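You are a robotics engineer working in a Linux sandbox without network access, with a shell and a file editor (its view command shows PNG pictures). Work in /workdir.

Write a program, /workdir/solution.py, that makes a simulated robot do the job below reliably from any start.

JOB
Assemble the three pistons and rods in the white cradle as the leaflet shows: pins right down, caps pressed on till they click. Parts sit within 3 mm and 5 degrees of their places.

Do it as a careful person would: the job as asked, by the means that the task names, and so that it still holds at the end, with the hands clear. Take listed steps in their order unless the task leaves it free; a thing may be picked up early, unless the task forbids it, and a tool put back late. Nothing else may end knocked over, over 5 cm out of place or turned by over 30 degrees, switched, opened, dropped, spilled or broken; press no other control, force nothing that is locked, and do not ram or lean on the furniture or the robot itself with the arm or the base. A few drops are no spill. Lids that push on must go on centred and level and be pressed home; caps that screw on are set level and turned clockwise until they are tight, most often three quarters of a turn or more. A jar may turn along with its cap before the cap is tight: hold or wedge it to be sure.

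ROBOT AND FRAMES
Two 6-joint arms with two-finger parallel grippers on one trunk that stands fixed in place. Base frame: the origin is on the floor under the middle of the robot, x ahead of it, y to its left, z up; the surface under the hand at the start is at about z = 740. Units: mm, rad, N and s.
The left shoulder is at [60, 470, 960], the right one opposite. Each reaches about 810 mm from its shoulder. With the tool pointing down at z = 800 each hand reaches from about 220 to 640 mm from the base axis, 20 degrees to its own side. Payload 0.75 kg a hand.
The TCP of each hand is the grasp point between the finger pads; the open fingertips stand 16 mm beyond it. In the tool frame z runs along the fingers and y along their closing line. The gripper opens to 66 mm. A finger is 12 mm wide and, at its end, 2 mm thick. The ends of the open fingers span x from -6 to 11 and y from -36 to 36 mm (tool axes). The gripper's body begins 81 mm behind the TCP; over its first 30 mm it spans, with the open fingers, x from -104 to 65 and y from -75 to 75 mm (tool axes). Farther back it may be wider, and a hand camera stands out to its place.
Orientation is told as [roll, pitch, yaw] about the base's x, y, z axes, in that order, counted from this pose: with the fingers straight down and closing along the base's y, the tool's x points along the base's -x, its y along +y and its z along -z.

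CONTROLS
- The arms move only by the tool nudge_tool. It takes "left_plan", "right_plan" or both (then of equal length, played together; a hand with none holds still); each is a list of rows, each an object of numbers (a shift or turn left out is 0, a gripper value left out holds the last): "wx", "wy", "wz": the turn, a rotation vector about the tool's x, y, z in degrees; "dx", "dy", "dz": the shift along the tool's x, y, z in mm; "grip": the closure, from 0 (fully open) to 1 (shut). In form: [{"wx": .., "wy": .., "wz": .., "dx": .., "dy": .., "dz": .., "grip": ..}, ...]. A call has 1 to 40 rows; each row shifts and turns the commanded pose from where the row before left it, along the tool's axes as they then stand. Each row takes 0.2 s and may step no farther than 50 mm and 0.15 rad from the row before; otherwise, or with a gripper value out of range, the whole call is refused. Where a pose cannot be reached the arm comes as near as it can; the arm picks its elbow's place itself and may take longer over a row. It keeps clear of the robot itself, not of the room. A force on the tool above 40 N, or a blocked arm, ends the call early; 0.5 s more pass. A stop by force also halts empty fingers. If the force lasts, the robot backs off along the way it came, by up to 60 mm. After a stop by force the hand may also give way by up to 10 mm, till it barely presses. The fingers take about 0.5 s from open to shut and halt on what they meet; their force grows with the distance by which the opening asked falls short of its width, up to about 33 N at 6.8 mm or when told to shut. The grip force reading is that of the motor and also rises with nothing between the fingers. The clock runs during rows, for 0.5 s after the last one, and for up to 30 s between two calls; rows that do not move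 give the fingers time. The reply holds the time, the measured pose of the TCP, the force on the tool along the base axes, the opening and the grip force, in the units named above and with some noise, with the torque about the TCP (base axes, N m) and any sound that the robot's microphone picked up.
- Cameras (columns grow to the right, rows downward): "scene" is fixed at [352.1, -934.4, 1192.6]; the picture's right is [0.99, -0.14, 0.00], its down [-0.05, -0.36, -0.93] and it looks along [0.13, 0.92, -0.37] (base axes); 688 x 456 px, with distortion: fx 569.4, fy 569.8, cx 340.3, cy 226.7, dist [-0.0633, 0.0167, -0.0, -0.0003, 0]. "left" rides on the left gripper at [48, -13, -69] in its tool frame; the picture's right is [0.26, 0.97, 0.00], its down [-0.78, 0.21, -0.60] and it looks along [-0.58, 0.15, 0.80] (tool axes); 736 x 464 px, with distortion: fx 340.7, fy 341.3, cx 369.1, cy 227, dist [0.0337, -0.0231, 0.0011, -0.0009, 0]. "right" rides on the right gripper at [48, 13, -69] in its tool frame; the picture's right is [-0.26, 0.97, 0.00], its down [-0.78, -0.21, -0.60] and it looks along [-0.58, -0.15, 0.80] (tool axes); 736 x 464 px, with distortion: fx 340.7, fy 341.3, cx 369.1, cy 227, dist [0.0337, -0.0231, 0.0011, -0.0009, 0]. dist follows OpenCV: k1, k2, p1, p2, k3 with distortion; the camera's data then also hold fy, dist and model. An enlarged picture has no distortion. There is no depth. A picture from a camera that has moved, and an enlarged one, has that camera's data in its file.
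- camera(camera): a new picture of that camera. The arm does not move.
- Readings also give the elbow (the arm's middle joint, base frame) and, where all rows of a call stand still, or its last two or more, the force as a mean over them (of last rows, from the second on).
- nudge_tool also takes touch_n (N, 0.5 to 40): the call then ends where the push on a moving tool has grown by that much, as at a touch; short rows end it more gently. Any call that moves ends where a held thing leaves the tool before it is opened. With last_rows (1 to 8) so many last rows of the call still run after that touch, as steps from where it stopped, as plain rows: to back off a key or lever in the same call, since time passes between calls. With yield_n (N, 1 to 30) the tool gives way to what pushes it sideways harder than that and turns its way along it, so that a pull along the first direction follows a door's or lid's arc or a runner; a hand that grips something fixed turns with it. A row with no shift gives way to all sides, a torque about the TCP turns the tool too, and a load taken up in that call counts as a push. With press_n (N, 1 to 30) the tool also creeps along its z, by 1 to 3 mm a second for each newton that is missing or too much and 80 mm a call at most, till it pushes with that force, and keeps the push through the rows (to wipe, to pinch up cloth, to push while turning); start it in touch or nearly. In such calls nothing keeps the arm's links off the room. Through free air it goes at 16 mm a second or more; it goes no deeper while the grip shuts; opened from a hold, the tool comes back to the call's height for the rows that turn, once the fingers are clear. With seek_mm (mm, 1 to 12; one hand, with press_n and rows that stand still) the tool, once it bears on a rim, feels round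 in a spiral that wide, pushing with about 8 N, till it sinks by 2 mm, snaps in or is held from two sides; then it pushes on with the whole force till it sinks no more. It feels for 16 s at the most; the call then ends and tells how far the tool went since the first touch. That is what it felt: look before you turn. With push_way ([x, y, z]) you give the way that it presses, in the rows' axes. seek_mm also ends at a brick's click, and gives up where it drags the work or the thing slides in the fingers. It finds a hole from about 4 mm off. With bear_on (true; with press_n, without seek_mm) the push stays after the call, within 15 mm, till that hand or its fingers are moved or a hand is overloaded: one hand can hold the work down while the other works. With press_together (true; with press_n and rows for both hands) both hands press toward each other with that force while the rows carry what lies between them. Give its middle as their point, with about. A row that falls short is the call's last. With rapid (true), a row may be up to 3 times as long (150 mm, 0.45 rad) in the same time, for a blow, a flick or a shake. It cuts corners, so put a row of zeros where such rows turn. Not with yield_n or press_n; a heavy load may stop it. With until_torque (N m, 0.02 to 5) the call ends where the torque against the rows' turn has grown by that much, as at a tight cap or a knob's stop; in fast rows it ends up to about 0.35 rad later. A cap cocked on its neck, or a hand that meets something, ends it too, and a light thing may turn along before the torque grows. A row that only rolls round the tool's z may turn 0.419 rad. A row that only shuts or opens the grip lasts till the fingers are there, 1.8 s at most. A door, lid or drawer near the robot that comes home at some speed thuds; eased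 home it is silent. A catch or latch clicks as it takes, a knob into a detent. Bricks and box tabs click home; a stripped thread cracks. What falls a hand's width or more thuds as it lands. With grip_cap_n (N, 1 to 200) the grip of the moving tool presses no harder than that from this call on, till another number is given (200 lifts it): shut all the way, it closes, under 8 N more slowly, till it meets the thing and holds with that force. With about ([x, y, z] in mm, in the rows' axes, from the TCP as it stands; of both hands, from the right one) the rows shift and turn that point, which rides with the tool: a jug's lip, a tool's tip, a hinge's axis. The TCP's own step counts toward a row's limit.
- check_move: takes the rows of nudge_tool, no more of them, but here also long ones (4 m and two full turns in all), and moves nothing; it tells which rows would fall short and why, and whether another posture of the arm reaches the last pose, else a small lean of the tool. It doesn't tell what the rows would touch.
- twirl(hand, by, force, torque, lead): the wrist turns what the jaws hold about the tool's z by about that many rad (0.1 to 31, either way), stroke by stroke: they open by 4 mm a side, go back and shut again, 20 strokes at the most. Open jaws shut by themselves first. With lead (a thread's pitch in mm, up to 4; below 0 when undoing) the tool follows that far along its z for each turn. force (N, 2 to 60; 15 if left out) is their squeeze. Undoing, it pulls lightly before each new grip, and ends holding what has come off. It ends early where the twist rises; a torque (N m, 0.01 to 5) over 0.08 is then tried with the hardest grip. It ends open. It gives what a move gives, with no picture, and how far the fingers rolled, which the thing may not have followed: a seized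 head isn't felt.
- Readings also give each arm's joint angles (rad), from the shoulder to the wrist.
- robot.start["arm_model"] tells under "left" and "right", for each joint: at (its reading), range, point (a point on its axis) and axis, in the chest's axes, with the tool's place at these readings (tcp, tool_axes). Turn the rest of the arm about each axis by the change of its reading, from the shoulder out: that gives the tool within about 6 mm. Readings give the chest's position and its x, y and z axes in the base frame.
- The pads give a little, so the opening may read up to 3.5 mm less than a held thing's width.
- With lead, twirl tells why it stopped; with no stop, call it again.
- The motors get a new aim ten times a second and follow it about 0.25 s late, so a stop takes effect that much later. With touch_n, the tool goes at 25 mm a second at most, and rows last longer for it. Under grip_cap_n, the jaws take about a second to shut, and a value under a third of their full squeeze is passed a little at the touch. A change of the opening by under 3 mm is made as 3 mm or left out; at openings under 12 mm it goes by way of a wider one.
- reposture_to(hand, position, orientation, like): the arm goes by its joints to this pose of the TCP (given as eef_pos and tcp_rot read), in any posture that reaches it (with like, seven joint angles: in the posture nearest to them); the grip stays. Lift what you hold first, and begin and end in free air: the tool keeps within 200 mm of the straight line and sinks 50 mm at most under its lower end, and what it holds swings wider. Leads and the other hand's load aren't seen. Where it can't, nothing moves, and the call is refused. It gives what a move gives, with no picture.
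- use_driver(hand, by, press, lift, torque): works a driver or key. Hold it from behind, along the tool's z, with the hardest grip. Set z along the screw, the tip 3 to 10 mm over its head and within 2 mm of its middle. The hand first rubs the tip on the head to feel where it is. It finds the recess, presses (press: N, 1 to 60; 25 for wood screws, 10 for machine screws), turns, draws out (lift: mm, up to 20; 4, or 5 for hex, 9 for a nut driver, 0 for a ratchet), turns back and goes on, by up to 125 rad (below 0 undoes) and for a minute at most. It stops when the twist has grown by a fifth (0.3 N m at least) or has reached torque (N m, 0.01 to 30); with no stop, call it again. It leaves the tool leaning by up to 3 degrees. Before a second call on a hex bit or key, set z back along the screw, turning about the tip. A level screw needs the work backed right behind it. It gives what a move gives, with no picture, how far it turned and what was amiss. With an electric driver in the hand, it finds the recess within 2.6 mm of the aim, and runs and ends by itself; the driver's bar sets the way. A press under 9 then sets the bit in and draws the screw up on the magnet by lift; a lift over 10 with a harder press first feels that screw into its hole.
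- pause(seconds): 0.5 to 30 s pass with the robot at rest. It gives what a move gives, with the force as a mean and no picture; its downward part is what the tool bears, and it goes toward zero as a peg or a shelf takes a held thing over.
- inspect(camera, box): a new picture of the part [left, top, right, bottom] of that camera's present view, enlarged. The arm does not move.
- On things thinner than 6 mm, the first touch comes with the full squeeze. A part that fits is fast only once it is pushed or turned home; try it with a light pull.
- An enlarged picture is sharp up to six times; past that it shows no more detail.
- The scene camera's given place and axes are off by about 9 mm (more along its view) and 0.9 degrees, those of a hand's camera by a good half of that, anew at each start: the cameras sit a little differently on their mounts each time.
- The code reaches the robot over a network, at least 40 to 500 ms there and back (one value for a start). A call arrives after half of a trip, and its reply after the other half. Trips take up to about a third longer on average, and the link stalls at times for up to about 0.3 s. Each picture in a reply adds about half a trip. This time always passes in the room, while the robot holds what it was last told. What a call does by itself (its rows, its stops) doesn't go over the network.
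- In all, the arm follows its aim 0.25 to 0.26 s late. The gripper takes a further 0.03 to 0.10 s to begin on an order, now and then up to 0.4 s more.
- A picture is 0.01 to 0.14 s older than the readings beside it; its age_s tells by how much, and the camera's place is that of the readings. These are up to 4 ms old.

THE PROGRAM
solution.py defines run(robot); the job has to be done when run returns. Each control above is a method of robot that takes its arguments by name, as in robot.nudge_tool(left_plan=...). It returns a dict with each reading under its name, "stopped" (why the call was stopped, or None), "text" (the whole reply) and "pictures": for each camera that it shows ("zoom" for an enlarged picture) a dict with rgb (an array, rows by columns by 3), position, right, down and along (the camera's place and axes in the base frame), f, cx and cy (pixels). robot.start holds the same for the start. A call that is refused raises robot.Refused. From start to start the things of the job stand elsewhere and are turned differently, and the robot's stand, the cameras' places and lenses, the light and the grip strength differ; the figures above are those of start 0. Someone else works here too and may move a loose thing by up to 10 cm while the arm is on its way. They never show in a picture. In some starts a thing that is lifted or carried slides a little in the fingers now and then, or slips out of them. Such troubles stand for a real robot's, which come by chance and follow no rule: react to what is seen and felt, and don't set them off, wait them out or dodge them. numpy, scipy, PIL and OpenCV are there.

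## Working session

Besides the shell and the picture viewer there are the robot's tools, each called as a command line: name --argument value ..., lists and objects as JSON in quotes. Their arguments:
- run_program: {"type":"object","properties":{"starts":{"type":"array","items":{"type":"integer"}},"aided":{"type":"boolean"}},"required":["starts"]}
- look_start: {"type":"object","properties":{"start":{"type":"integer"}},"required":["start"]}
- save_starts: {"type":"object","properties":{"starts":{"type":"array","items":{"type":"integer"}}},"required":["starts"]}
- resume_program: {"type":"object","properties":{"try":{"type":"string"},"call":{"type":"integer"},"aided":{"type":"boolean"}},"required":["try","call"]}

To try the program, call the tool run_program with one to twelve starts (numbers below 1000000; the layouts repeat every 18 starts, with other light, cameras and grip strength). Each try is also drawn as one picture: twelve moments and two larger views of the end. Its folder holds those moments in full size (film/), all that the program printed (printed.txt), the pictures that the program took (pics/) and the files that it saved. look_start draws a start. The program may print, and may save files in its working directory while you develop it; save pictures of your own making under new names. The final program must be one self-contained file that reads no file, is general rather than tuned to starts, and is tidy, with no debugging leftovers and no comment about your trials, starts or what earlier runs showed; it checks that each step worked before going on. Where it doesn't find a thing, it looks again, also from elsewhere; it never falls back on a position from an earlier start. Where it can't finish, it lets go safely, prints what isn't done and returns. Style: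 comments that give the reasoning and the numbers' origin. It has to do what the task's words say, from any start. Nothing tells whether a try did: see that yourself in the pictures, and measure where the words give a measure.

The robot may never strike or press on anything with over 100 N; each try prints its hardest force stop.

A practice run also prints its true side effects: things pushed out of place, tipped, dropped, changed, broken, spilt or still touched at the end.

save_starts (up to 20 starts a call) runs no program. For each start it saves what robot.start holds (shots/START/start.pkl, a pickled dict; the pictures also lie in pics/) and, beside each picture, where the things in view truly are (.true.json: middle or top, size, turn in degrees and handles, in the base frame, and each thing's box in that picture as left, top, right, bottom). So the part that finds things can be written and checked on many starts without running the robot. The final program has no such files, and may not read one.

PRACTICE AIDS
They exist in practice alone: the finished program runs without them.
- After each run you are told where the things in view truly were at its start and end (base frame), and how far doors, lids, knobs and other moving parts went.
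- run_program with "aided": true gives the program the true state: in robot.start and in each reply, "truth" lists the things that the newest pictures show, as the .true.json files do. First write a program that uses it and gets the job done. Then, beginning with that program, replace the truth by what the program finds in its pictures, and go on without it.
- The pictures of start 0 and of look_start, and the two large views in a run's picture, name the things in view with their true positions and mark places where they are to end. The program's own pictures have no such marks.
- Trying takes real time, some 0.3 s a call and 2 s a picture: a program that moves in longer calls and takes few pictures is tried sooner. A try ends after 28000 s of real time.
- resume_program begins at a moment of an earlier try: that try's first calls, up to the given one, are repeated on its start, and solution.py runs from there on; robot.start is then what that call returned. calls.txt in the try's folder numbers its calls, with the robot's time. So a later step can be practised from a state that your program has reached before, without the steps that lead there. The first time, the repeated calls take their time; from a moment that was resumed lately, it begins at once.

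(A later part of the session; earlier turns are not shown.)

```bash
cd /workdir && cat sol/j_job.py
```

```text
# ------------------------------------------------------------------------------------------------ the job

EYE = np.array([SPAN, 0, 0])


class Job(Hands):
    def member(self, kind, lane):
        return next(p for p in self.parts if p.kind is kind and p.lane == lane)

    def home(self, kind, lane):
        """Where a part is to end. Each goes by the one before it, since these have some play in the cradle."""
        T = self.lane(lane) @ kind.home
        if kind is CAPS:
            rod = inv(T) @ self.member(RODS, lane).pose
            return T @ pose(rz(heading(rod)), (*rod[:2, 3], 0))
        if kind is not PISTONS:
            bore = apply(inv(T) @ self.member(PISTONS, lane).pose, (BORE, 0, 0))
            T = T @ shift(*(bore - EYE * (kind is RODS))[:2])
        return T

    def error(self, part, lane):
        """The twist from a part's home to where it is; for a rod, that of its eye."""
        point = shift(*EYE * (part.kind is RODS))
        home = self.home(part.kind, lane) @ point
        return min((gap(home, part.pose @ turn @ point) for turn in part.kind.turns), key=lambda x: np.linalg.norm(x[3:]))

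    def sits(self, part, lane):
        """Half of what the job allows, which is also what the next part's chamfers take up."""
        x = self.error(part, lane) * spread(1, (1, 1, part.kind is not PINS))
        NOTE('sits', part.kind.name, lane, x * DEG)
        return (np.linalg.norm(x[:2]) < 1.7 + 0.8 * (part.kind is PISTONS) and abs(x[2]) < 2 and np.linalg.norm(x[3:]) < 0.06
                and (part.clicked or part.kind is not CAPS))

    def engaged(self, part, lane):
        """Whether a part is so far in the one before it that it can't be lifted off, or has no need to be."""
        x = self.error(part, lane)
        lo, hi = {PISTONS: ((0, 0, 0), (0, 0, 0)), RODS: ((-45, -14, -5), (15, 14, 6)),
                  PINS: ((-4, -4, -5), (4, 4, 34)), CAPS: ((-24, -5, -5), (5, 5, 6))}[part.kind]
        return ((x[:3] > lo) & (x[:3] < hi)).all() and np.linalg.norm(x[3:]) < 0.3

    # -------------------------------------------------------------------------------------------- pistons

    def seat_piston(self, arm, lane):
        """The piston has 1.5 mm of room between the lane's end and the stop, so it goes down along the stop."""
        piston = arm.load
        at = shift(z=-12) @ self.bring(arm, lambda: shift(z=12) @ self.home(PISTONS, lane), 22)()
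        against, centre = at @ shift(0.4), apply(arm.hold, PISTONS.centre)
        # 12.5 mm over the seat the skirt is still above the lane, and the crown is already before the stop.
        arm.descend(shift(z=12.5) @ against @ inv(arm.hold), centre)
        NOTE('over', gap(at, piston.pose) * DEG)
        # At the middle seat the shoulder may come to its limit; the piston then slides down the rest by itself.
        height = next((z for z in range(-1, 12) if arm.ease(shift(z=z) @ against @ inv(arm.hold)) > 0.2), 12)
        arm.creep(arm.towards(apply(shift(z=height) @ against, PISTONS.centre), centre), 1.2, give=6.0)
        NOTE('down', height, gap(at, piston.pose) * DEG)
        self.let_go(arm)
        held, piston.pose = piston.pose, at
        if not self.look(arm, piston, spread(2, 0.05), 3.0, guesses=[held]):
            self.lose(piston)

    # -------------------------------------------------------------------------------------------- rods and caps

    def flatten(self, part):
        """Lays a rod or cap flat on its lane, as the lane does with the real one."""
        T = inv(self.cradle.pose) @ part.pose
        part.pose = self.cradle.pose @ pose(rz(heading(T)) @ FLIP[int(T[2, 2] < 0)], (*T[:2, 3], LANE + HALF))

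    def look_flat(self, arm, part, beside):
        self.flatten(part)
        if not self.look(arm, part, lying(part.pose, 1.5, 0.4, 0.01, 0.02), 2.5, [beside]):
            raise Trouble(f"the {part.kind.name} does not lie on its lane as it should")

    def slide(self, arm, point, place, within=0.8):
        """Slides the load over the lane till a point of it is over a place; gives how far off it ends."""
        point, height = apply(arm.hold, point), apply(arm.tool, TIP)[2]

        def left():
            return np.r_[(place - apply(arm.tool, point))[:2], height - apply(arm.tool, TIP)[2]]

        return np.linalg.norm(arm.creep(left, within, 4.0, 20.0)[:2])

    def lay_rod(self, arm, lane):
        """42 mm back, the eye is 8 mm clear of the piston's skirt."""
        self.lower(arm, self.bring(arm, lambda: self.home(RODS, lane) @ shift(-42), 22)(), 0)
        self.slide_rod(arm, lane)

    def slide_rod(self, arm, lane):
        rod, piston = arm.load, self.member(PISTONS, lane)
        self.flatten(rod)
        arm.hold = inv(arm.tool) @ rod.pose
        for _ in range(3):
            self.slide(arm, EYE, apply(self.home(RODS, lane) @ shift(-8), EYE), 1.5)
            self.look_flat(arm, rod, piston)
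            miss = self.slide(arm, EYE, apply(self.home(RODS, lane) @ shift(-0.2), EYE))
            NOTE('rod', self.error(rod, lane) * DEG)
            if miss < 1.3:
                break
        self.let_go(arm)
        self.look_flat(arm, rod, piston)

    def lay_cap(self, arm, lane):
        """30 mm back, the cap is 9 mm clear of the studs."""
        rod = self.member(RODS, lane)
        self.lower(arm, self.bring(arm, lambda: self.home(CAPS, lane) @ shift(-30), 22, [rod])(), 0.5)
        self.look_flat(arm, arm.load, rod)
        self.slide(arm, np.zeros(3), apply(self.home(CAPS, lane), (-22.5, 0, 0)))
        NOTE('cap', self.error(arm.load, lane) * DEG)
        self.press_cap(arm, lane)

    def press_cap(self, arm, lane):
        """The push goes through rod, pin and piston into the cradle's stop."""
        cap, home, self.heard = arm.load, self.home(CAPS, lane), ""

        def clicked():
            cap.clicked |= "snap" in self.heard or "click" in self.heard
            return cap.clicked

        miss = self.slide(arm, np.zeros(3), home[:3, 3], 1.5)
        NOTE('cap', self.error(cap, lane) * DEG)
        if miss > 15:
            self.slide(arm, np.zeros(3), apply(home, (-32, 0, 0)), 2.0)
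            raise Trouble("the cap did not go on the studs")
        arm.press(home[:3, 0], arm.hold[:3, 3], 26, clicked)
        clicked()
        NOTE('cap', self.error(cap, lane) * DEG)
        self.let_go(arm)
        self.look_flat(arm, cap, self.member(RODS, lane))

    # -------------------------------------------------------------------------------------------- pins

    def insert_pin(self, arm, lane):
        """The fingers lead the pin through the piston's wall and into the rod's eye; it slides down the rest."""
        pin, piston = arm.load, self.member(PISTONS, lane)
        site = self.bring(arm, lambda: shift(z=18) @ self.home(PINS, lane), 40, [piston])
        foot = np.array([0, 0, -19 * np.sign(site()[2, 2])])

        def left(depth=0):
            return apply(piston.pose, (BORE, 0, FLAT - depth)) - apply(arm.tool @ arm.hold, foot)

        for _ in range(4):
            arm.descend(shift(*arm.axes @ (-4.5, 0, 25)) @ site() @ inv(arm.hold), apply(arm.hold, foot), 1.5)
            self.check_hold(arm, beside=[piston])
            NOTE('pin', left() @ arm.axes, pp(pin.pose))
            if self.feel_in(arm, left):
                arm.creep(lambda: left(21), 1.5, give=6.0)
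                NOTE('pin', left() @ arm.axes, pp(pin.pose))
                if left()[2] > 5:
                    self.let_go(arm)
                    return self.look_pin(arm, pin, lane)
            arm.glide(shift(z=20) @ arm.tool)
            self.check_hold(arm, 3.0, [piston])
        raise Trouble("the pin did not go into its hole")

    def feel_in(self, arm, left):
        """Sets the pin's foot down short of the hole and slides it outward, bearing lightly, till it sinks.

        Its chamfer takes up 1.5 mm, which is no more than the arm strays in two steps; sliding, it can't pass the hole.
        """
        arm.creep(lambda: left() + arm.axes @ (-3, 0, 1.5), 1.0)
        ahead = 0.0
        for _ in range(12):
            out, side, up = left() @ arm.axes
            if up > 3 or out < -2.5:
                break
            step = np.array([0.8 * (out > 0.5 or ahead > 4), 0.7 * side * (abs(side) > 1.1), -2.0 * (ahead < 4)])
            arm.step(step)
            ahead += up - left()[2] - step[2]
            NOTE('  feel', step, left() @ arm.axes, round(ahead, 1), (arm.aim - arm.read_joints()) * 1000)
        return left()[2] > 3

    def look_pin(self, arm, pin, lane):
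        pin.pose, piston = self.home(PINS, lane), self.member(PISTONS, lane)
        heights = [shift(z=z) @ pin.pose for z in range(4, 32, 4)]
        if not self.look(arm, pin, lying(pin.pose, 1, 3, 0.02, 0.01), 2.5, [piston], heights):
            self.lose(pin)

    def press_pin(self, pin, lane):
        """Pushes a pin that has stuck down with a corner of the shut fingers."""
        top, corner = pin.middle + (0, 0, 19), np.array([7.5, 0, 15.6])
        depth = top[2] - self.home(PINS, lane)[2, 3] - 19
        ways = [(arm, pose(R, top - R @ corner)) for arm in self.arms
                for R in (lean(arm.bearing(top), tilt) for tilt in np.arange(0.3, 1.1, 0.05))]
        arm, goal = max(ways, key=lambda w: min(w[0].ease(shift(z=-depth) @ w[1]), 0.35) - 0.1 * w[1][2, 2])
        self.travel(arm, shift(z=30) @ goal)
        arm.open_to(0)
        arm.descend(shift(z=1) @ goal, corner, 1.5)
        left = arm.towards(top - (0, 0, depth), corner)
        arm.creep(left, 1.5, give=6.0)
        arm.press(np.array([0, 0, -1.0]), corner, 24, lambda: left()[2] > -0.5)
        arm.glide(stand_off(arm.tool))
        arm.open_to(50)
        self.look_pin(arm, pin, lane)

    # -------------------------------------------------------------------------------------------- all together

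    def goals(self, kind, lane):
        """Poses in which the fingers may leave a part in its lane, and what speaks against each."""
        home = self.home(kind, lane)
        if kind is PISTONS:
            return [(shift(z=drop) @ home, drop / 40) for drop in (0, 4, 8, 12)]
        return [(shift(z=18 * (kind is PINS)) @ home, 0)]

    def advance(self, part, lane):
        """One step that brings a part nearer to its place."""
        kind, goals = part.kind, self.goals(part.kind, lane)
        if self.engaged(part, lane) and kind is PINS:
            return self.press_pin(part, lane)
        marks, arm, grasp, goal = self.plan(part, goals, legs=1 if self.engaged(part, lane) else 2)
        if marks <= 0:
            marks, arm, grasp, goal = self.plan(part, goals, legs=3)
        if marks <= 0:
            self.lose(part)
            raise Trouble(f"no hand can take the {kind.name} where it lies")
        NOTE('plan', kind.name, lane, round(marks, 2), arm.name, desc(grasp[0]), pp(inv(self.cradle.pose) @ goal))
        if self.engaged(part, lane):
            self.grip(arm, part, grasp)
            return (self.slide_rod if kind is RODS else self.press_cap)(arm, lane)
        self.take(arm, part, grasp)
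        if any(goal is g for g, _ in goals):
            {PISTONS: self.seat_piston, RODS: self.lay_rod, PINS: self.insert_pin, CAPS: self.lay_cap}[kind](arm, lane)
        else:
            self.set_down(arm, goal)

    def install(self, kind, lane):
        """Goes on with the nearest free part of a kind till it is seen to sit in the lane."""
        for _ in range(12):
            try:
                self.free_hands()
                free = [p for p in self.parts if p.kind is kind and p.lane is None]
                if not free:
                    if not self.hunt([kind], self.stands(self.arms[0]) + self.stands(self.arms[1]), True):
                        return False
                    continue
                home = apply(self.home(kind, lane), kind.model.middle)
                # One that has been brought to the middle of the table comes before all that lie to the sides.
                part = min(free, key=lambda p: np.linalg.norm((p.middle - (home[0], 0.4 * home[1], home[2])) * (0.3, 1, 0)))
                if self.sits(part, lane):
                    part.lane, part.place = lane, inv(self.cradle.pose) @ part.pose
                    return True
                self.advance(part, lane)
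            except Trouble as trouble:
                NOTE('TROUBLE', trouble)
        return False

    def assemble(self):
        """In the leaflet's order. The middle piston goes first, as it needs most room for the hand; after that the
        middle lane comes last, as its near end is where parts change hands."""
        self.calibrate()
        self.survey()
        checkpoint(self, 'survey')
        self.rest()

    def rest(self):
        for kind in KINDS:
            for lane in (0, 1, -1) if kind is PISTONS else (1, -1, 0):
                if any(p.kind is kind and p.lane == lane for p in self.parts):
                    continue
                if not self.install(kind, lane):
                    raise Trouble(f"the {kind.name} for lane {lane} could not be put in its place")
                checkpoint(self, f'{kind.name}{lane}')
```

```bash
cd /workdir && cat sol/i_hands.py sol/g_kinds.py sol/h_eyes.py
```

```text
# ------------------------------------------------------------------------------------------------ taking and putting down

def span(width):
    """The opening with which the fingers come and go."""
    return min(66.0, width + 20)


def stand_off(T):
    """Back from a grasp to where the part shows clear of the fingers, and these pass over it."""
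    return shift(z=max(0, 38 + 60 * T[2, 2])) @ T @ shift(z=-60)


class Hands(Eyes):
    """Chooses grasps and moves parts about. A part often needs both arms, as neither reaches the whole table."""

    def lane(self, lane):
        return self.cradle.pose @ shift(y=lane * PITCH)

    def reach(self, arm, part, tools):
        """Marks for a stack of tool poses: 0 below 0.2 rad to spare at the joints, there or just above; 1 from 0.45.

        A pose in which the hand has missed the part counts for less, so that the next try has another view and grip.
        """
        flat = tools.reshape(-1, 4, 4)
        ease = np.minimum(arm.ease(flat), arm.ease(shift(z=35) @ flat) + 0.05) * (flat[:, 2, 2] < -0.2)
        marks = (ease > 0.2) * (np.minimum(ease / 0.45, 1) + 0.1 * np.minimum(ease, 0.8))
        for T in part.missed:
            marks *= 1 - 0.3 * (np.linalg.norm((flat - T)[:, :3] * (100, 100, 100, 0.5), axis=(1, 2)) < 40)
        return marks.reshape(tools.shape[:-2])

    def best_turn(self, arm, part, at, G, width):
        """Marks for a grasp on a part at a pose, full ones with 4 mm of room; and the like-looking pose to use."""
        poses, best = at @ part.kind.turns, (0.0, at)
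        marks, bodies = self.reach(arm, part, poses @ G), [b for b in self.things() if b is not part]
        for k in np.argsort(-marks):
            if marks[k] <= best[0]:
                break
            room = min(self.clearance(apply(T, arm.hand(span(width))[1].skin), those, 4)
                       for T, those in ((poses[k] @ G, bodies), (stand_off(poses[k] @ G), [TRUNK])))
            best = max(best, (marks[k] * room / 4, poses[k]), key=lambda b: b[0])
        return best

    def leg(self, part, A, B):
        """The best arm and grasp for taking a part from one pose to another, as (marks, arm, grasp)."""
        grasps, best = part.kind.grasps, (0.0, None, None)
        held = part.kind.turns[:, None] @ np.array([G for G, _, _ in grasps])
        bound = np.array([np.minimum(self.reach(arm, part, A @ held).max(0), self.reach(arm, part, B @ held).max(0))
                          for arm in self.arms]) * [1 - cost for _, _, cost in grasps]
        for a, g in zip(*np.unravel_index(np.argsort(-bound, axis=None), bound.shape)):
            if bound[a, g] <= best[0]:
                break
            arm, (G, width, cost) = self.arms[a], grasps[g]
            marks = min(self.best_turn(arm, part, T, G, width)[0] for T in (A, B)) * (1 - cost)
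            best = max(best, (marks, arm, grasps[g]), key=lambda b: b[0])
        return best

    def stops(self, part):
        """Free places within reach of both arms: the near end of the middle lane, and the table before the cradle."""
        bodies = [b for b in self.parts if b is not part]
        sites = [(-158 + part.model.middle[0] - part.model.skin[:, 0].min(), 0, LANE)]
        sites += [(-190 - part.model.radius, y, 0) for y in (0, 70, -70)]
        places = [self.cradle.pose @ shift(*site) @ part.kind.rests[0] for site in sites]
        return [T for T in places if self.clearance(apply(shift(z=15) @ T, part.model.skin), bodies) > 14][:2]

    def plan(self, part, goals, start=None, legs=2):
        """The first leg of the best way to one of some goals (pose, cost), as (marks, arm, grasp, pose to bring it to).

        A way is as good as its worst grasp; each further leg costs a third.
        """
        start = part.pose if start is None else start
        ways = []
        for goal, cost in goals:
            marks, arm, grasp = self.leg(part, start, goal)
            ways.append((marks * (1 - cost), arm, grasp, goal))
        for stop in self.stops(part) if legs > 1 else ():
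            if max(w[0] for w in ways) < 0.62 and distance(stop, start) > 15:
                marks, arm, grasp = self.leg(part, start, stop)
                ways.append((min(marks, marks and self.plan(part, goals, stop, legs - 1)[0]) * 2 / 3, arm, grasp, stop))
        return max(ways, key=lambda w: w[0])

    def grip(self, arm, part, grasp):
        """Looks at a part from close by and grips it."""
        G, width, _ = grasp
        part.pose = self.best_turn(arm, part, part.pose, G, width)[1]
        self.travel(arm, stand_off(part.pose @ G))
        if not self.look(arm, part, ASKEW if part.askew else lying(part.pose, 5, 1.5, 0.015, 0.06), 6.0):
            part.missed.append(part.pose @ G)
            self.lose(part)
            raise Trouble(f"the {part.kind.name} is not where it was")
        part.pose = min(part.pose @ part.kind.turns, key=lambda T: distance(stand_off(T @ G), arm.tool))
        if self.best_turn(arm, part, part.pose, G, width)[0] <= 0:
            raise Trouble(f"the {part.kind.name} needs another grasp")
        part.missed.append(part.pose @ G)
        if abs(arm.opening - span(width)) > 3:
            arm.open_to(span(width))
        left = arm.descend(part.pose @ G, within=1.0)
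        NOTE('at grasp', left, gap(part.pose @ G, arm.tool) * DEG)
        if np.linalg.norm(left) > 5:
            raise Trouble(f"the fingers did not get round the {part.kind.name}")
        arm.open_to(0)
        NOTE('shut', arm.opening, gap(part.pose @ G, arm.tool) * DEG)
        # The pads give by up to 3.5 mm.
        if not width - 4.5 < arm.opening < width + 2.5:
            arm.open_to(span(width))
            raise Trouble(f"the fingers did not close on the {part.kind.name} as they should")
        part.missed.pop()
        # The fingers centre the part along their closing line; in the other ways it stays where it lay.
        arm.load, arm.hold = part, shift(*gap(arm.tool, part.pose @ G)[:3] * (1, 0, 1)) @ inv(G)

    def take(self, arm, part, grasp):
        """Grips a part, lifts it and sees how it sits in the fingers."""
        self.grip(arm, part, grasp)
        arm.glide(shift(z=35) @ arm.tool, 8)
        self.check_hold(arm, 3.0)

    def check_hold(self, arm, reach=2.0, beside=()):
        """Measures the part in the fingers, where it may have slid, along with the cradle and parts beside it."""
        part = arm.load
        if not self.look(arm, part, spread(reach, 0.03 * reach), reach, beside):
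            raise Trouble(f"the {part.kind.name} has slid in the fingers")
        NOTE('hold', pp(inv(arm.hold)))

    def bring(self, arm, site, above, beside=()):
        """Carries the load to a height above a site, and looks. A site is a function that gives a pose, as a look
        may mend what it rests on. Gives such a function again, for the like-looking pose that suits the hand."""
        marks, at = self.best_turn(arm, arm.load, site(), inv(arm.hold), arm.opening)
        if marks <= 0:
            raise Trouble(f"the {arm.load.kind.name} sits too badly in the fingers")
        turn = inv(site()) @ at
        self.travel(arm, shift(z=above) @ site() @ turn @ inv(arm.hold))
        self.check_hold(arm, beside=beside)
        return lambda: site() @ turn

    def lower(self, arm, at, sink=0.7):
        """Lowers the load on to what will bear it; gives how far it stays above its pose."""
        centre = arm.load.kind.centre
        arm.descend(shift(z=-sink) @ at @ inv(arm.hold), apply(arm.hold, centre), 1.0, 5.0)
        NOTE('lowered', gap(at, arm.load.pose) * DEG)
        return (apply(arm.load.pose, centre) - apply(at, centre))[2]

    def let_go(self, arm):
        """Opens the fingers without a push on them, and backs off."""
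        arm.relax()
        arm.load.askew, arm.load = False, None
        arm.open_to(span(arm.opening))
        arm.glide(stand_off(arm.tool), 15)

    def set_down(self, arm, at):
        part = arm.load
        at = self.bring(arm, lambda: at, 25)()
        self.lower(arm, at)
        self.let_go(arm)
        part.pose = at
        if not self.look(arm, part, lying(at, 3, 1, 0.03, 0.05)):
            self.lose(part)

    def free_hands(self):
        """After trouble: empties the hands, and finds what has fallen from them."""
        for arm in self.arms:
            part = arm.load
            if part and arm.opening < 5:
                arm.load = None
                arm.open_to(66)
                self.lose(part)
            elif part:
                # Only what has something right under it may be let go where it is.
                others = [b for b in self.things() if b is not part]
                if self.clearance(apply(part.pose, part.model.skin), others) > 2:
                    at = max((self.best_turn(arm, part, T, inv(arm.hold), arm.opening) for T in self.stops(part)),
                             key=lambda b: b[0])[1]
                    self.travel(arm, shift(z=30) @ at @ inv(arm.hold))
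                    self.lower(arm, at)
                self.let_go(arm)
                if not self.look(arm, part, ASKEW):
                    self.lose(part)


# ------------------------------------------------------------------------------------------------ the four kinds of part

def pinches(width, cost, point, depth, step=5, roll=0.0):
    """Grasps from all round a closing line that runs along y, or is rolled from it about x.

    A grasp is the tool's pose in the part's axes, the width between the fingers and a cost. The fingers' ends go
    past the point by depth: as they toe in, they hold a round thing only if they reach beyond its widest line.
    """
    for angle in np.radians(np.arange(-180, 180, step)):
        yield pose(rx(roll) @ lean(0, angle), point) @ shift(-TIP[0], 0, depth - TIP[2]), width, cost


class Kind:
    """weight (N) and centre of mass; home: its pose in its lane's axes; turns: those that leave it looking the same;
    laid: its pose over the table as it is laid out; rests: how it may lie on a level top, first as it is set down;
    patch: the least and the most bare metal that it shows (mm2); grasps: see pinches."""

    def __init__(self, name, model, weight, centre, home, turns, laid, rests, patch, grasps):
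        self.name, self.model, self.weight, self.centre, self.home = name, model, weight, centre, home
        self.turns, self.laid, self.rests = np.array([pose(R) for R in turns]), laid, rests
        self.patch, self.grasps = patch, grasps


class Part(Body):
    """askew: it lies in no known way; missed: tool poses at which work on it went wrong; lane and place (in the
    cradle's axes): where it has been seen to sit."""

    def __init__(self, kind, at, askew=False):
        super().__init__(kind.model, at)
        self.kind, self.askew, self.missed = kind, askew, []
        self.lane, self.place, self.clicked = None, None, False


def resting(model, R):
    """The model turned so, its middle over the origin and its lowest point on z = 0."""
    T = pose(R) @ shift(*-model.middle)
    return shift(z=-apply(T, model.tris.reshape(-1, 3))[:, 2].min()) @ T


FLIP = [np.eye(3), rx(np.pi)]
QUARTER = np.pi / 2
# On a level top a piston tips back from its crown on to the edge of its skirt.
TIPPED = ry(-np.arctan2(29 - FLAT, 35))

PISTONS = Kind("piston", PISTON, 2.3, (31, 0, 0), shift(0.6, 0, AXIS), [np.eye(3)],
               shift(-26, 0, AXIS + 1),
               [resting(PISTON, R) for R in (TIPPED, rx(QUARTER), rx(1.1), rx(-1.1), ry(QUARTER), ry(-QUARTER))], (900, 6000),
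               [(G @ pose(rz(spin)), width, cost) for spin in (0, np.pi)
                for x in (6, 16, 30, 43) for roll in (-0.26, -0.13, 0, 0.13, 0.26) for depth in (7, 4)
                for G, width, cost in pinches(58, abs(x - 34) / 200 + abs(roll) / 3 + (7 - depth) / 40, (x, 0, 0), depth, 4, roll)])
RODS = Kind("rod", ROD, 2.2, (42, 0, 0), shift(0.6 + BORE - SPAN, 0, LANE + HALF), FLIP,
            resting(ROD, np.eye(3)), [resting(ROD, np.eye(3))], (1100, 6000),
            [(G, width, 0.15 * abs(G[0, 2])) for G, width, _ in pinches(19, 0, (41, 0, 0), 2)])
PINS = Kind("pin", PIN, 0.35, (0, 0, 0), shift(0.6 + BORE, 0, AXIS + 1),
            [R @ rz(a) for R in FLIP for a in np.radians(np.arange(0, 360, 15))],
            shift(z=23), [resting(PIN, R) for R in (np.eye(3), ry(QUARTER))], (40, 900),
            [g for depth, cost in ((5, 0), (1.5, 0.2)) for g in pinches(15, cost, (0, 0, 13), depth) if g[0][2, 2] < -0.3])
CAPS = Kind("cap", CAP, 0.45, (-10, 0, 0), RODS.home, FLIP,
            resting(CAP, np.eye(3)), [resting(CAP, R) for R in (np.eye(3), ry(QUARTER), ry(-QUARTER))], (350, 1900),
            list(pinches(55, 0, (-6, 0, 0), -2)))
KINDS = PISTONS, RODS, PINS, CAPS


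# ------------------------------------------------------------------------------------------------ finding the parts

ASKEW = spread(6, 0.15)     # the doubt of a part that may lie in any way


def bare_metal(shot, scene):
    """Patches of bare metal that the known things don't explain, as (place, area in mm2, places of its pixels).

    Wood is warm in colour even where stained or shaded, and metal isn't; on the cradle, metal is darker.
    """
    view = shot.views[0]
    rgb, uv = view.grid()
    _, stuff, _, owner = (a.reshape(*rgb.shape[:2], *a.shape[1:]) for a in cast(shot.placed(scene), view.rays(uv)))
    P = on_plane(shot, view, uv, TABLE + 15).reshape(rgb.shape)
    within = (P[..., 0] > 230) & (P[..., 0] < 820) & (np.abs(P[..., 1]) < 580)
    total = rgb.sum(-1) + 12
    warm = (rgb[..., 0] - rgb[..., 2]) / total

    def inner(mask):
        return cv2.erode(mask.astype(np.uint8), np.ones((3, 3))) > 0

    table, cradle = inner((owner < 0) | (stuff == BROWN)) & within, inner(owner == 0) & (stuff != BLACK)
    metal = table & (warm < 0.72 * np.median(warm[table])) if table.sum() > 500 else np.zeros_like(table)
    if (cradle & (stuff == WHITE)).sum() > 100:
        dark = total < 0.55 * np.median(total[cradle & (stuff == WHITE)])
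        metal |= inner(cradle & dark & (likeness(rgb, GREEN) < 0.3))
    count, labels = cv2.connectedComponents(cv2.dilate(metal.astype(np.uint8), np.ones((3, 3))))
    area = (3 * np.linalg.norm(P - shot.pose[:3, 3], axis=2) / view.f) ** 2
    area *= (np.linalg.norm(view.rays(uv), axis=1) ** -3).reshape(area.shape)
    masks = [metal & (labels == k) for k in range(1, count)]
    return [(P[m].mean(0), area[m].sum(), P[m]) for m in masks]


class Eyes(Cell):
    """Finds the parts and keeps their poses up to date."""

    def recognise(self, arm, kinds, fallen, place, reach=0.0, pixels=None):
        """The part at a place or within reach of it, from an enlarged picture; None if none of these kinds fits."""
        shot = arm.shoot((place, 2.6 * max(k.model.radius for k in kinds) + 2 * reach + 20))
        eye, scene, best = shot.pose[:3, 3], self.scene(arm), (0.55, None)
        floors = [TABLE] * int(not fallen or self.cradle.distance([(*place[:2], TABLE + 3)]) > -reach)
        floors += [TABLE + LANE] * int(fallen and self.cradle.distance([(*place[:2], TABLE + 3)]) < reach + 10)
        for kind, floor in itertools.product(kinds, floors):
            for rest in [kind.laid] + [T for T in kind.rests if fallen and distance(T, kind.laid) > 1]:
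                middle = apply(rest, kind.model.middle)[2] + floor
                spot = eye + (place - eye) * (middle - eye[2]) / (place[2] - eye[2])
                # A step of the turn moves the model's ends by about 5 mm.
                count = 1 if kind is PINS and rest[2, 2] > 0.9 else int(1.2 * kind.model.radius)
                poses = [pose(rz(a), (*spot[:2], floor)) @ rest for a in np.arange(count) * 2 * np.pi / count]
                found = search(shot, kind.model, poses, reach + 12 + 0.3 * kind.model.radius, scene, 3)
                for T, askew in itertools.product(found, (False, True)[:1 + fallen]):
                    ray = apply(T, kind.model.middle) - eye
                    part = Part(kind, shift(*ray * ((middle - eye[2]) / ray[2] - 1)) @ T, askew)
                    fit = Fit([shot], {part: ASKEW if askew else lying(T, 6, 1, 0.01, 0.15)}, [], scene + [part], 3.0)
                    # A pose that is free in all ways fits a little better even where it is wrong.
                    merit = (fit.share[part] - 0.08 * askew) * (fit.shown[part] > 4 * kind.model.radius) * self.possible(part)
                    if pixels is not None:      # it has to cover the patch: a cap also fits a rod's end
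                        hit = cast([(kind.model, inv(shot.pose) @ part.pose)], apply(inv(shot.pose), pixels))[3]
                        merit *= min(1, np.mean(hit == 0) / 0.7)
                    NOTE('recognise', fit, part, place, merit)
                    if merit > best[0]:
                        best = merit, part
        return best[1]

    def possible(self, part):
        """Whether a pose keeps out of the table, by what one picture tells of height, and off the other parts."""
        return (apply(part.pose, part.model.skin)[:, 2].min() > TABLE - 3
                and all(np.linalg.norm(part.middle - p.middle) > 12 for p in self.parts if p.kind is part.kind and p is not part))

    def hunt(self, kinds, stands, fallen=False):
        """Looks from one stand (arm, place) after another till all three of each of these kinds are known."""
        def missing():
            return [k for k in kinds if sum(p.kind is k for p in self.parts) < 3]

        for arm, place in stands:
            if not missing():
                break
            self.face(arm, np.array([*place[:2], TABLE]), 0, 0.05, 270)
            shot = arm.shoot()
            for spot, area, pixels in sorted(bare_metal(shot, self.scene(arm)), key=lambda p: np.linalg.norm(p[0][:2] - place[:2])):
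                likely = [k for k in missing() if k.patch[0] < area < k.patch[1]]
                # Beyond 45 degrees from straight down, parts hide one another; a later stand will do better.
                if likely and np.linalg.norm(spot[:2] - shot.pose[:2, 3]) < 1.1 * (shot.pose[2, 3] - TABLE):
                    self.parts += filter(None, [self.recognise(arm, likely, fallen, spot, 0, pixels)])
        return not missing()

    def stands(self, arm):
        """Places to look at that cover an arm's side of the table twice over."""
        return [(arm, np.array([x, y * arm.side])) for x, y in
                ((400, 230), (540, 230), (560, 380), (420, 400), (330, 300), (480, 300), (600, 300), (620, 450),
                 (520, 100), (340, 80))]

    def survey(self):
        """Finds all twelve parts; those that stand in racks are looked for on the left first, the others on the right."""
        left, right = self.arms
        for kinds, first, second in (((RODS, CAPS), right, left), ((PISTONS, PINS), left, right)):
            self.hunt(kinds, self.stands(first) + self.stands(second))
        for part in self.parts:
            if part.kind is PISTONS:
                self.racks.append(Body(PISTON_RACK, part.pose))
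            elif part.kind is PINS:
                self.racks.append(Body(PIN_RACK, pose(self.cradle.pose[:3, :3], part.middle)))

    def lose(self, part):
        """Looks for a part that has fallen or been moved: under where it was last known, round there, and everywhere."""
        self.parts.remove(part)
        known = len(self.parts)
        places = [part.middle[:2] + step for step in ((0, 0), (-90, 0), (0, 110), (0, -110), (90, 0))]
        stands = [(self.arms[int(place[1] < 0)], place) for place in places]
        stands += sorted(self.stands(self.arms[0]) + self.stands(self.arms[1]), key=lambda s: np.linalg.norm(s[1] - places[0]))
        if not self.hunt([part.kind], stands[:1], True):
            self.parts += filter(None, [self.recognise(stands[0][0], [part.kind], True, np.r_[places[0], TABLE + 25], 35)])
        self.hunt([part.kind], stands[1:], True)
        for found in self.parts[known:]:
            found.missed = part.missed

    def look(self, arm, part, doubt, reach=4.0, beside=(), guesses=()):
        """Measures a part anew, along with some that sit in the cradle beside it; tells whether it was found.

        Near the cradle they are measured against it. All that lies there is then set where this camera sees it,
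        which cancels what is left of the arm's own error at this posture.
        """
        scene, near = self.scene(arm), [p for p in self.parts if self.cradle.distance([p.middle]) < 60]
        local, loose = part in near, {part: doubt}
        for other in beside:
            other.pose = self.cradle.pose @ other.place
            loose[other] = lying(other.pose, 0.8, 0.3, 0.005, 0.008)
        shot = arm.shoot(*[(arm.tool[:3, 3], 1000)] * local,
                         *[(p.middle, 2.3 * p.model.radius + 4 * reach) for p in reversed(loose)])
        loose = {**loose, shot: CAMERA_SPREAD} if local else loose
        before = {item: item.pose for item in loose}

        def beginnings():
            """A pose, its doubt, and by how much it has to fit better than the expected one."""
            yield before[part], doubt, 0
            yield from ((T, doubt, 0.04) for T in guesses)
            middle = shift(*part.model.middle)
            turned = [before[part] @ middle @ pose(rotv(v)) @ inv(middle)
                      for v in itertools.product((0, -0.2, 0.2, -0.4, 0.4), repeat=3) if np.linalg.norm(v) < 0.5]
            yield from ((T, ASKEW, 0.1) for T in search(shot, part.model, turned, 16, [b for b in scene if b is not part], 6))

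        best = 0.45, before, part.askew
        for part.pose, loose[part], handicap in beginnings():
            fit = Fit([shot], loose, [self.cradle] * local, scene, reach)
            NOTE('look', fit, before)
            if fit.share[part] - handicap > best[0] and fit.shown[part] > 1.5 * part.model.radius and self.possible(part):
                best = fit.share[part] - handicap, {item: item.pose for item in loose}, part.askew or loose[part] is ASKEW
            for item in loose:
                item.pose = before[item]
            if best[0] > 0.66:
                break
        for item in loose:
            item.pose = best[1][item]
        part.askew = best[2]
        back = arm.tool @ arm.mount @ inv(shot.pose)
        for body in {self.cradle, *near, part}:
            body.pose = back @ body.pose
        if arm.load is part:
            arm.hold = inv(arm.tool) @ part.pose
        return best[1] is not before
```

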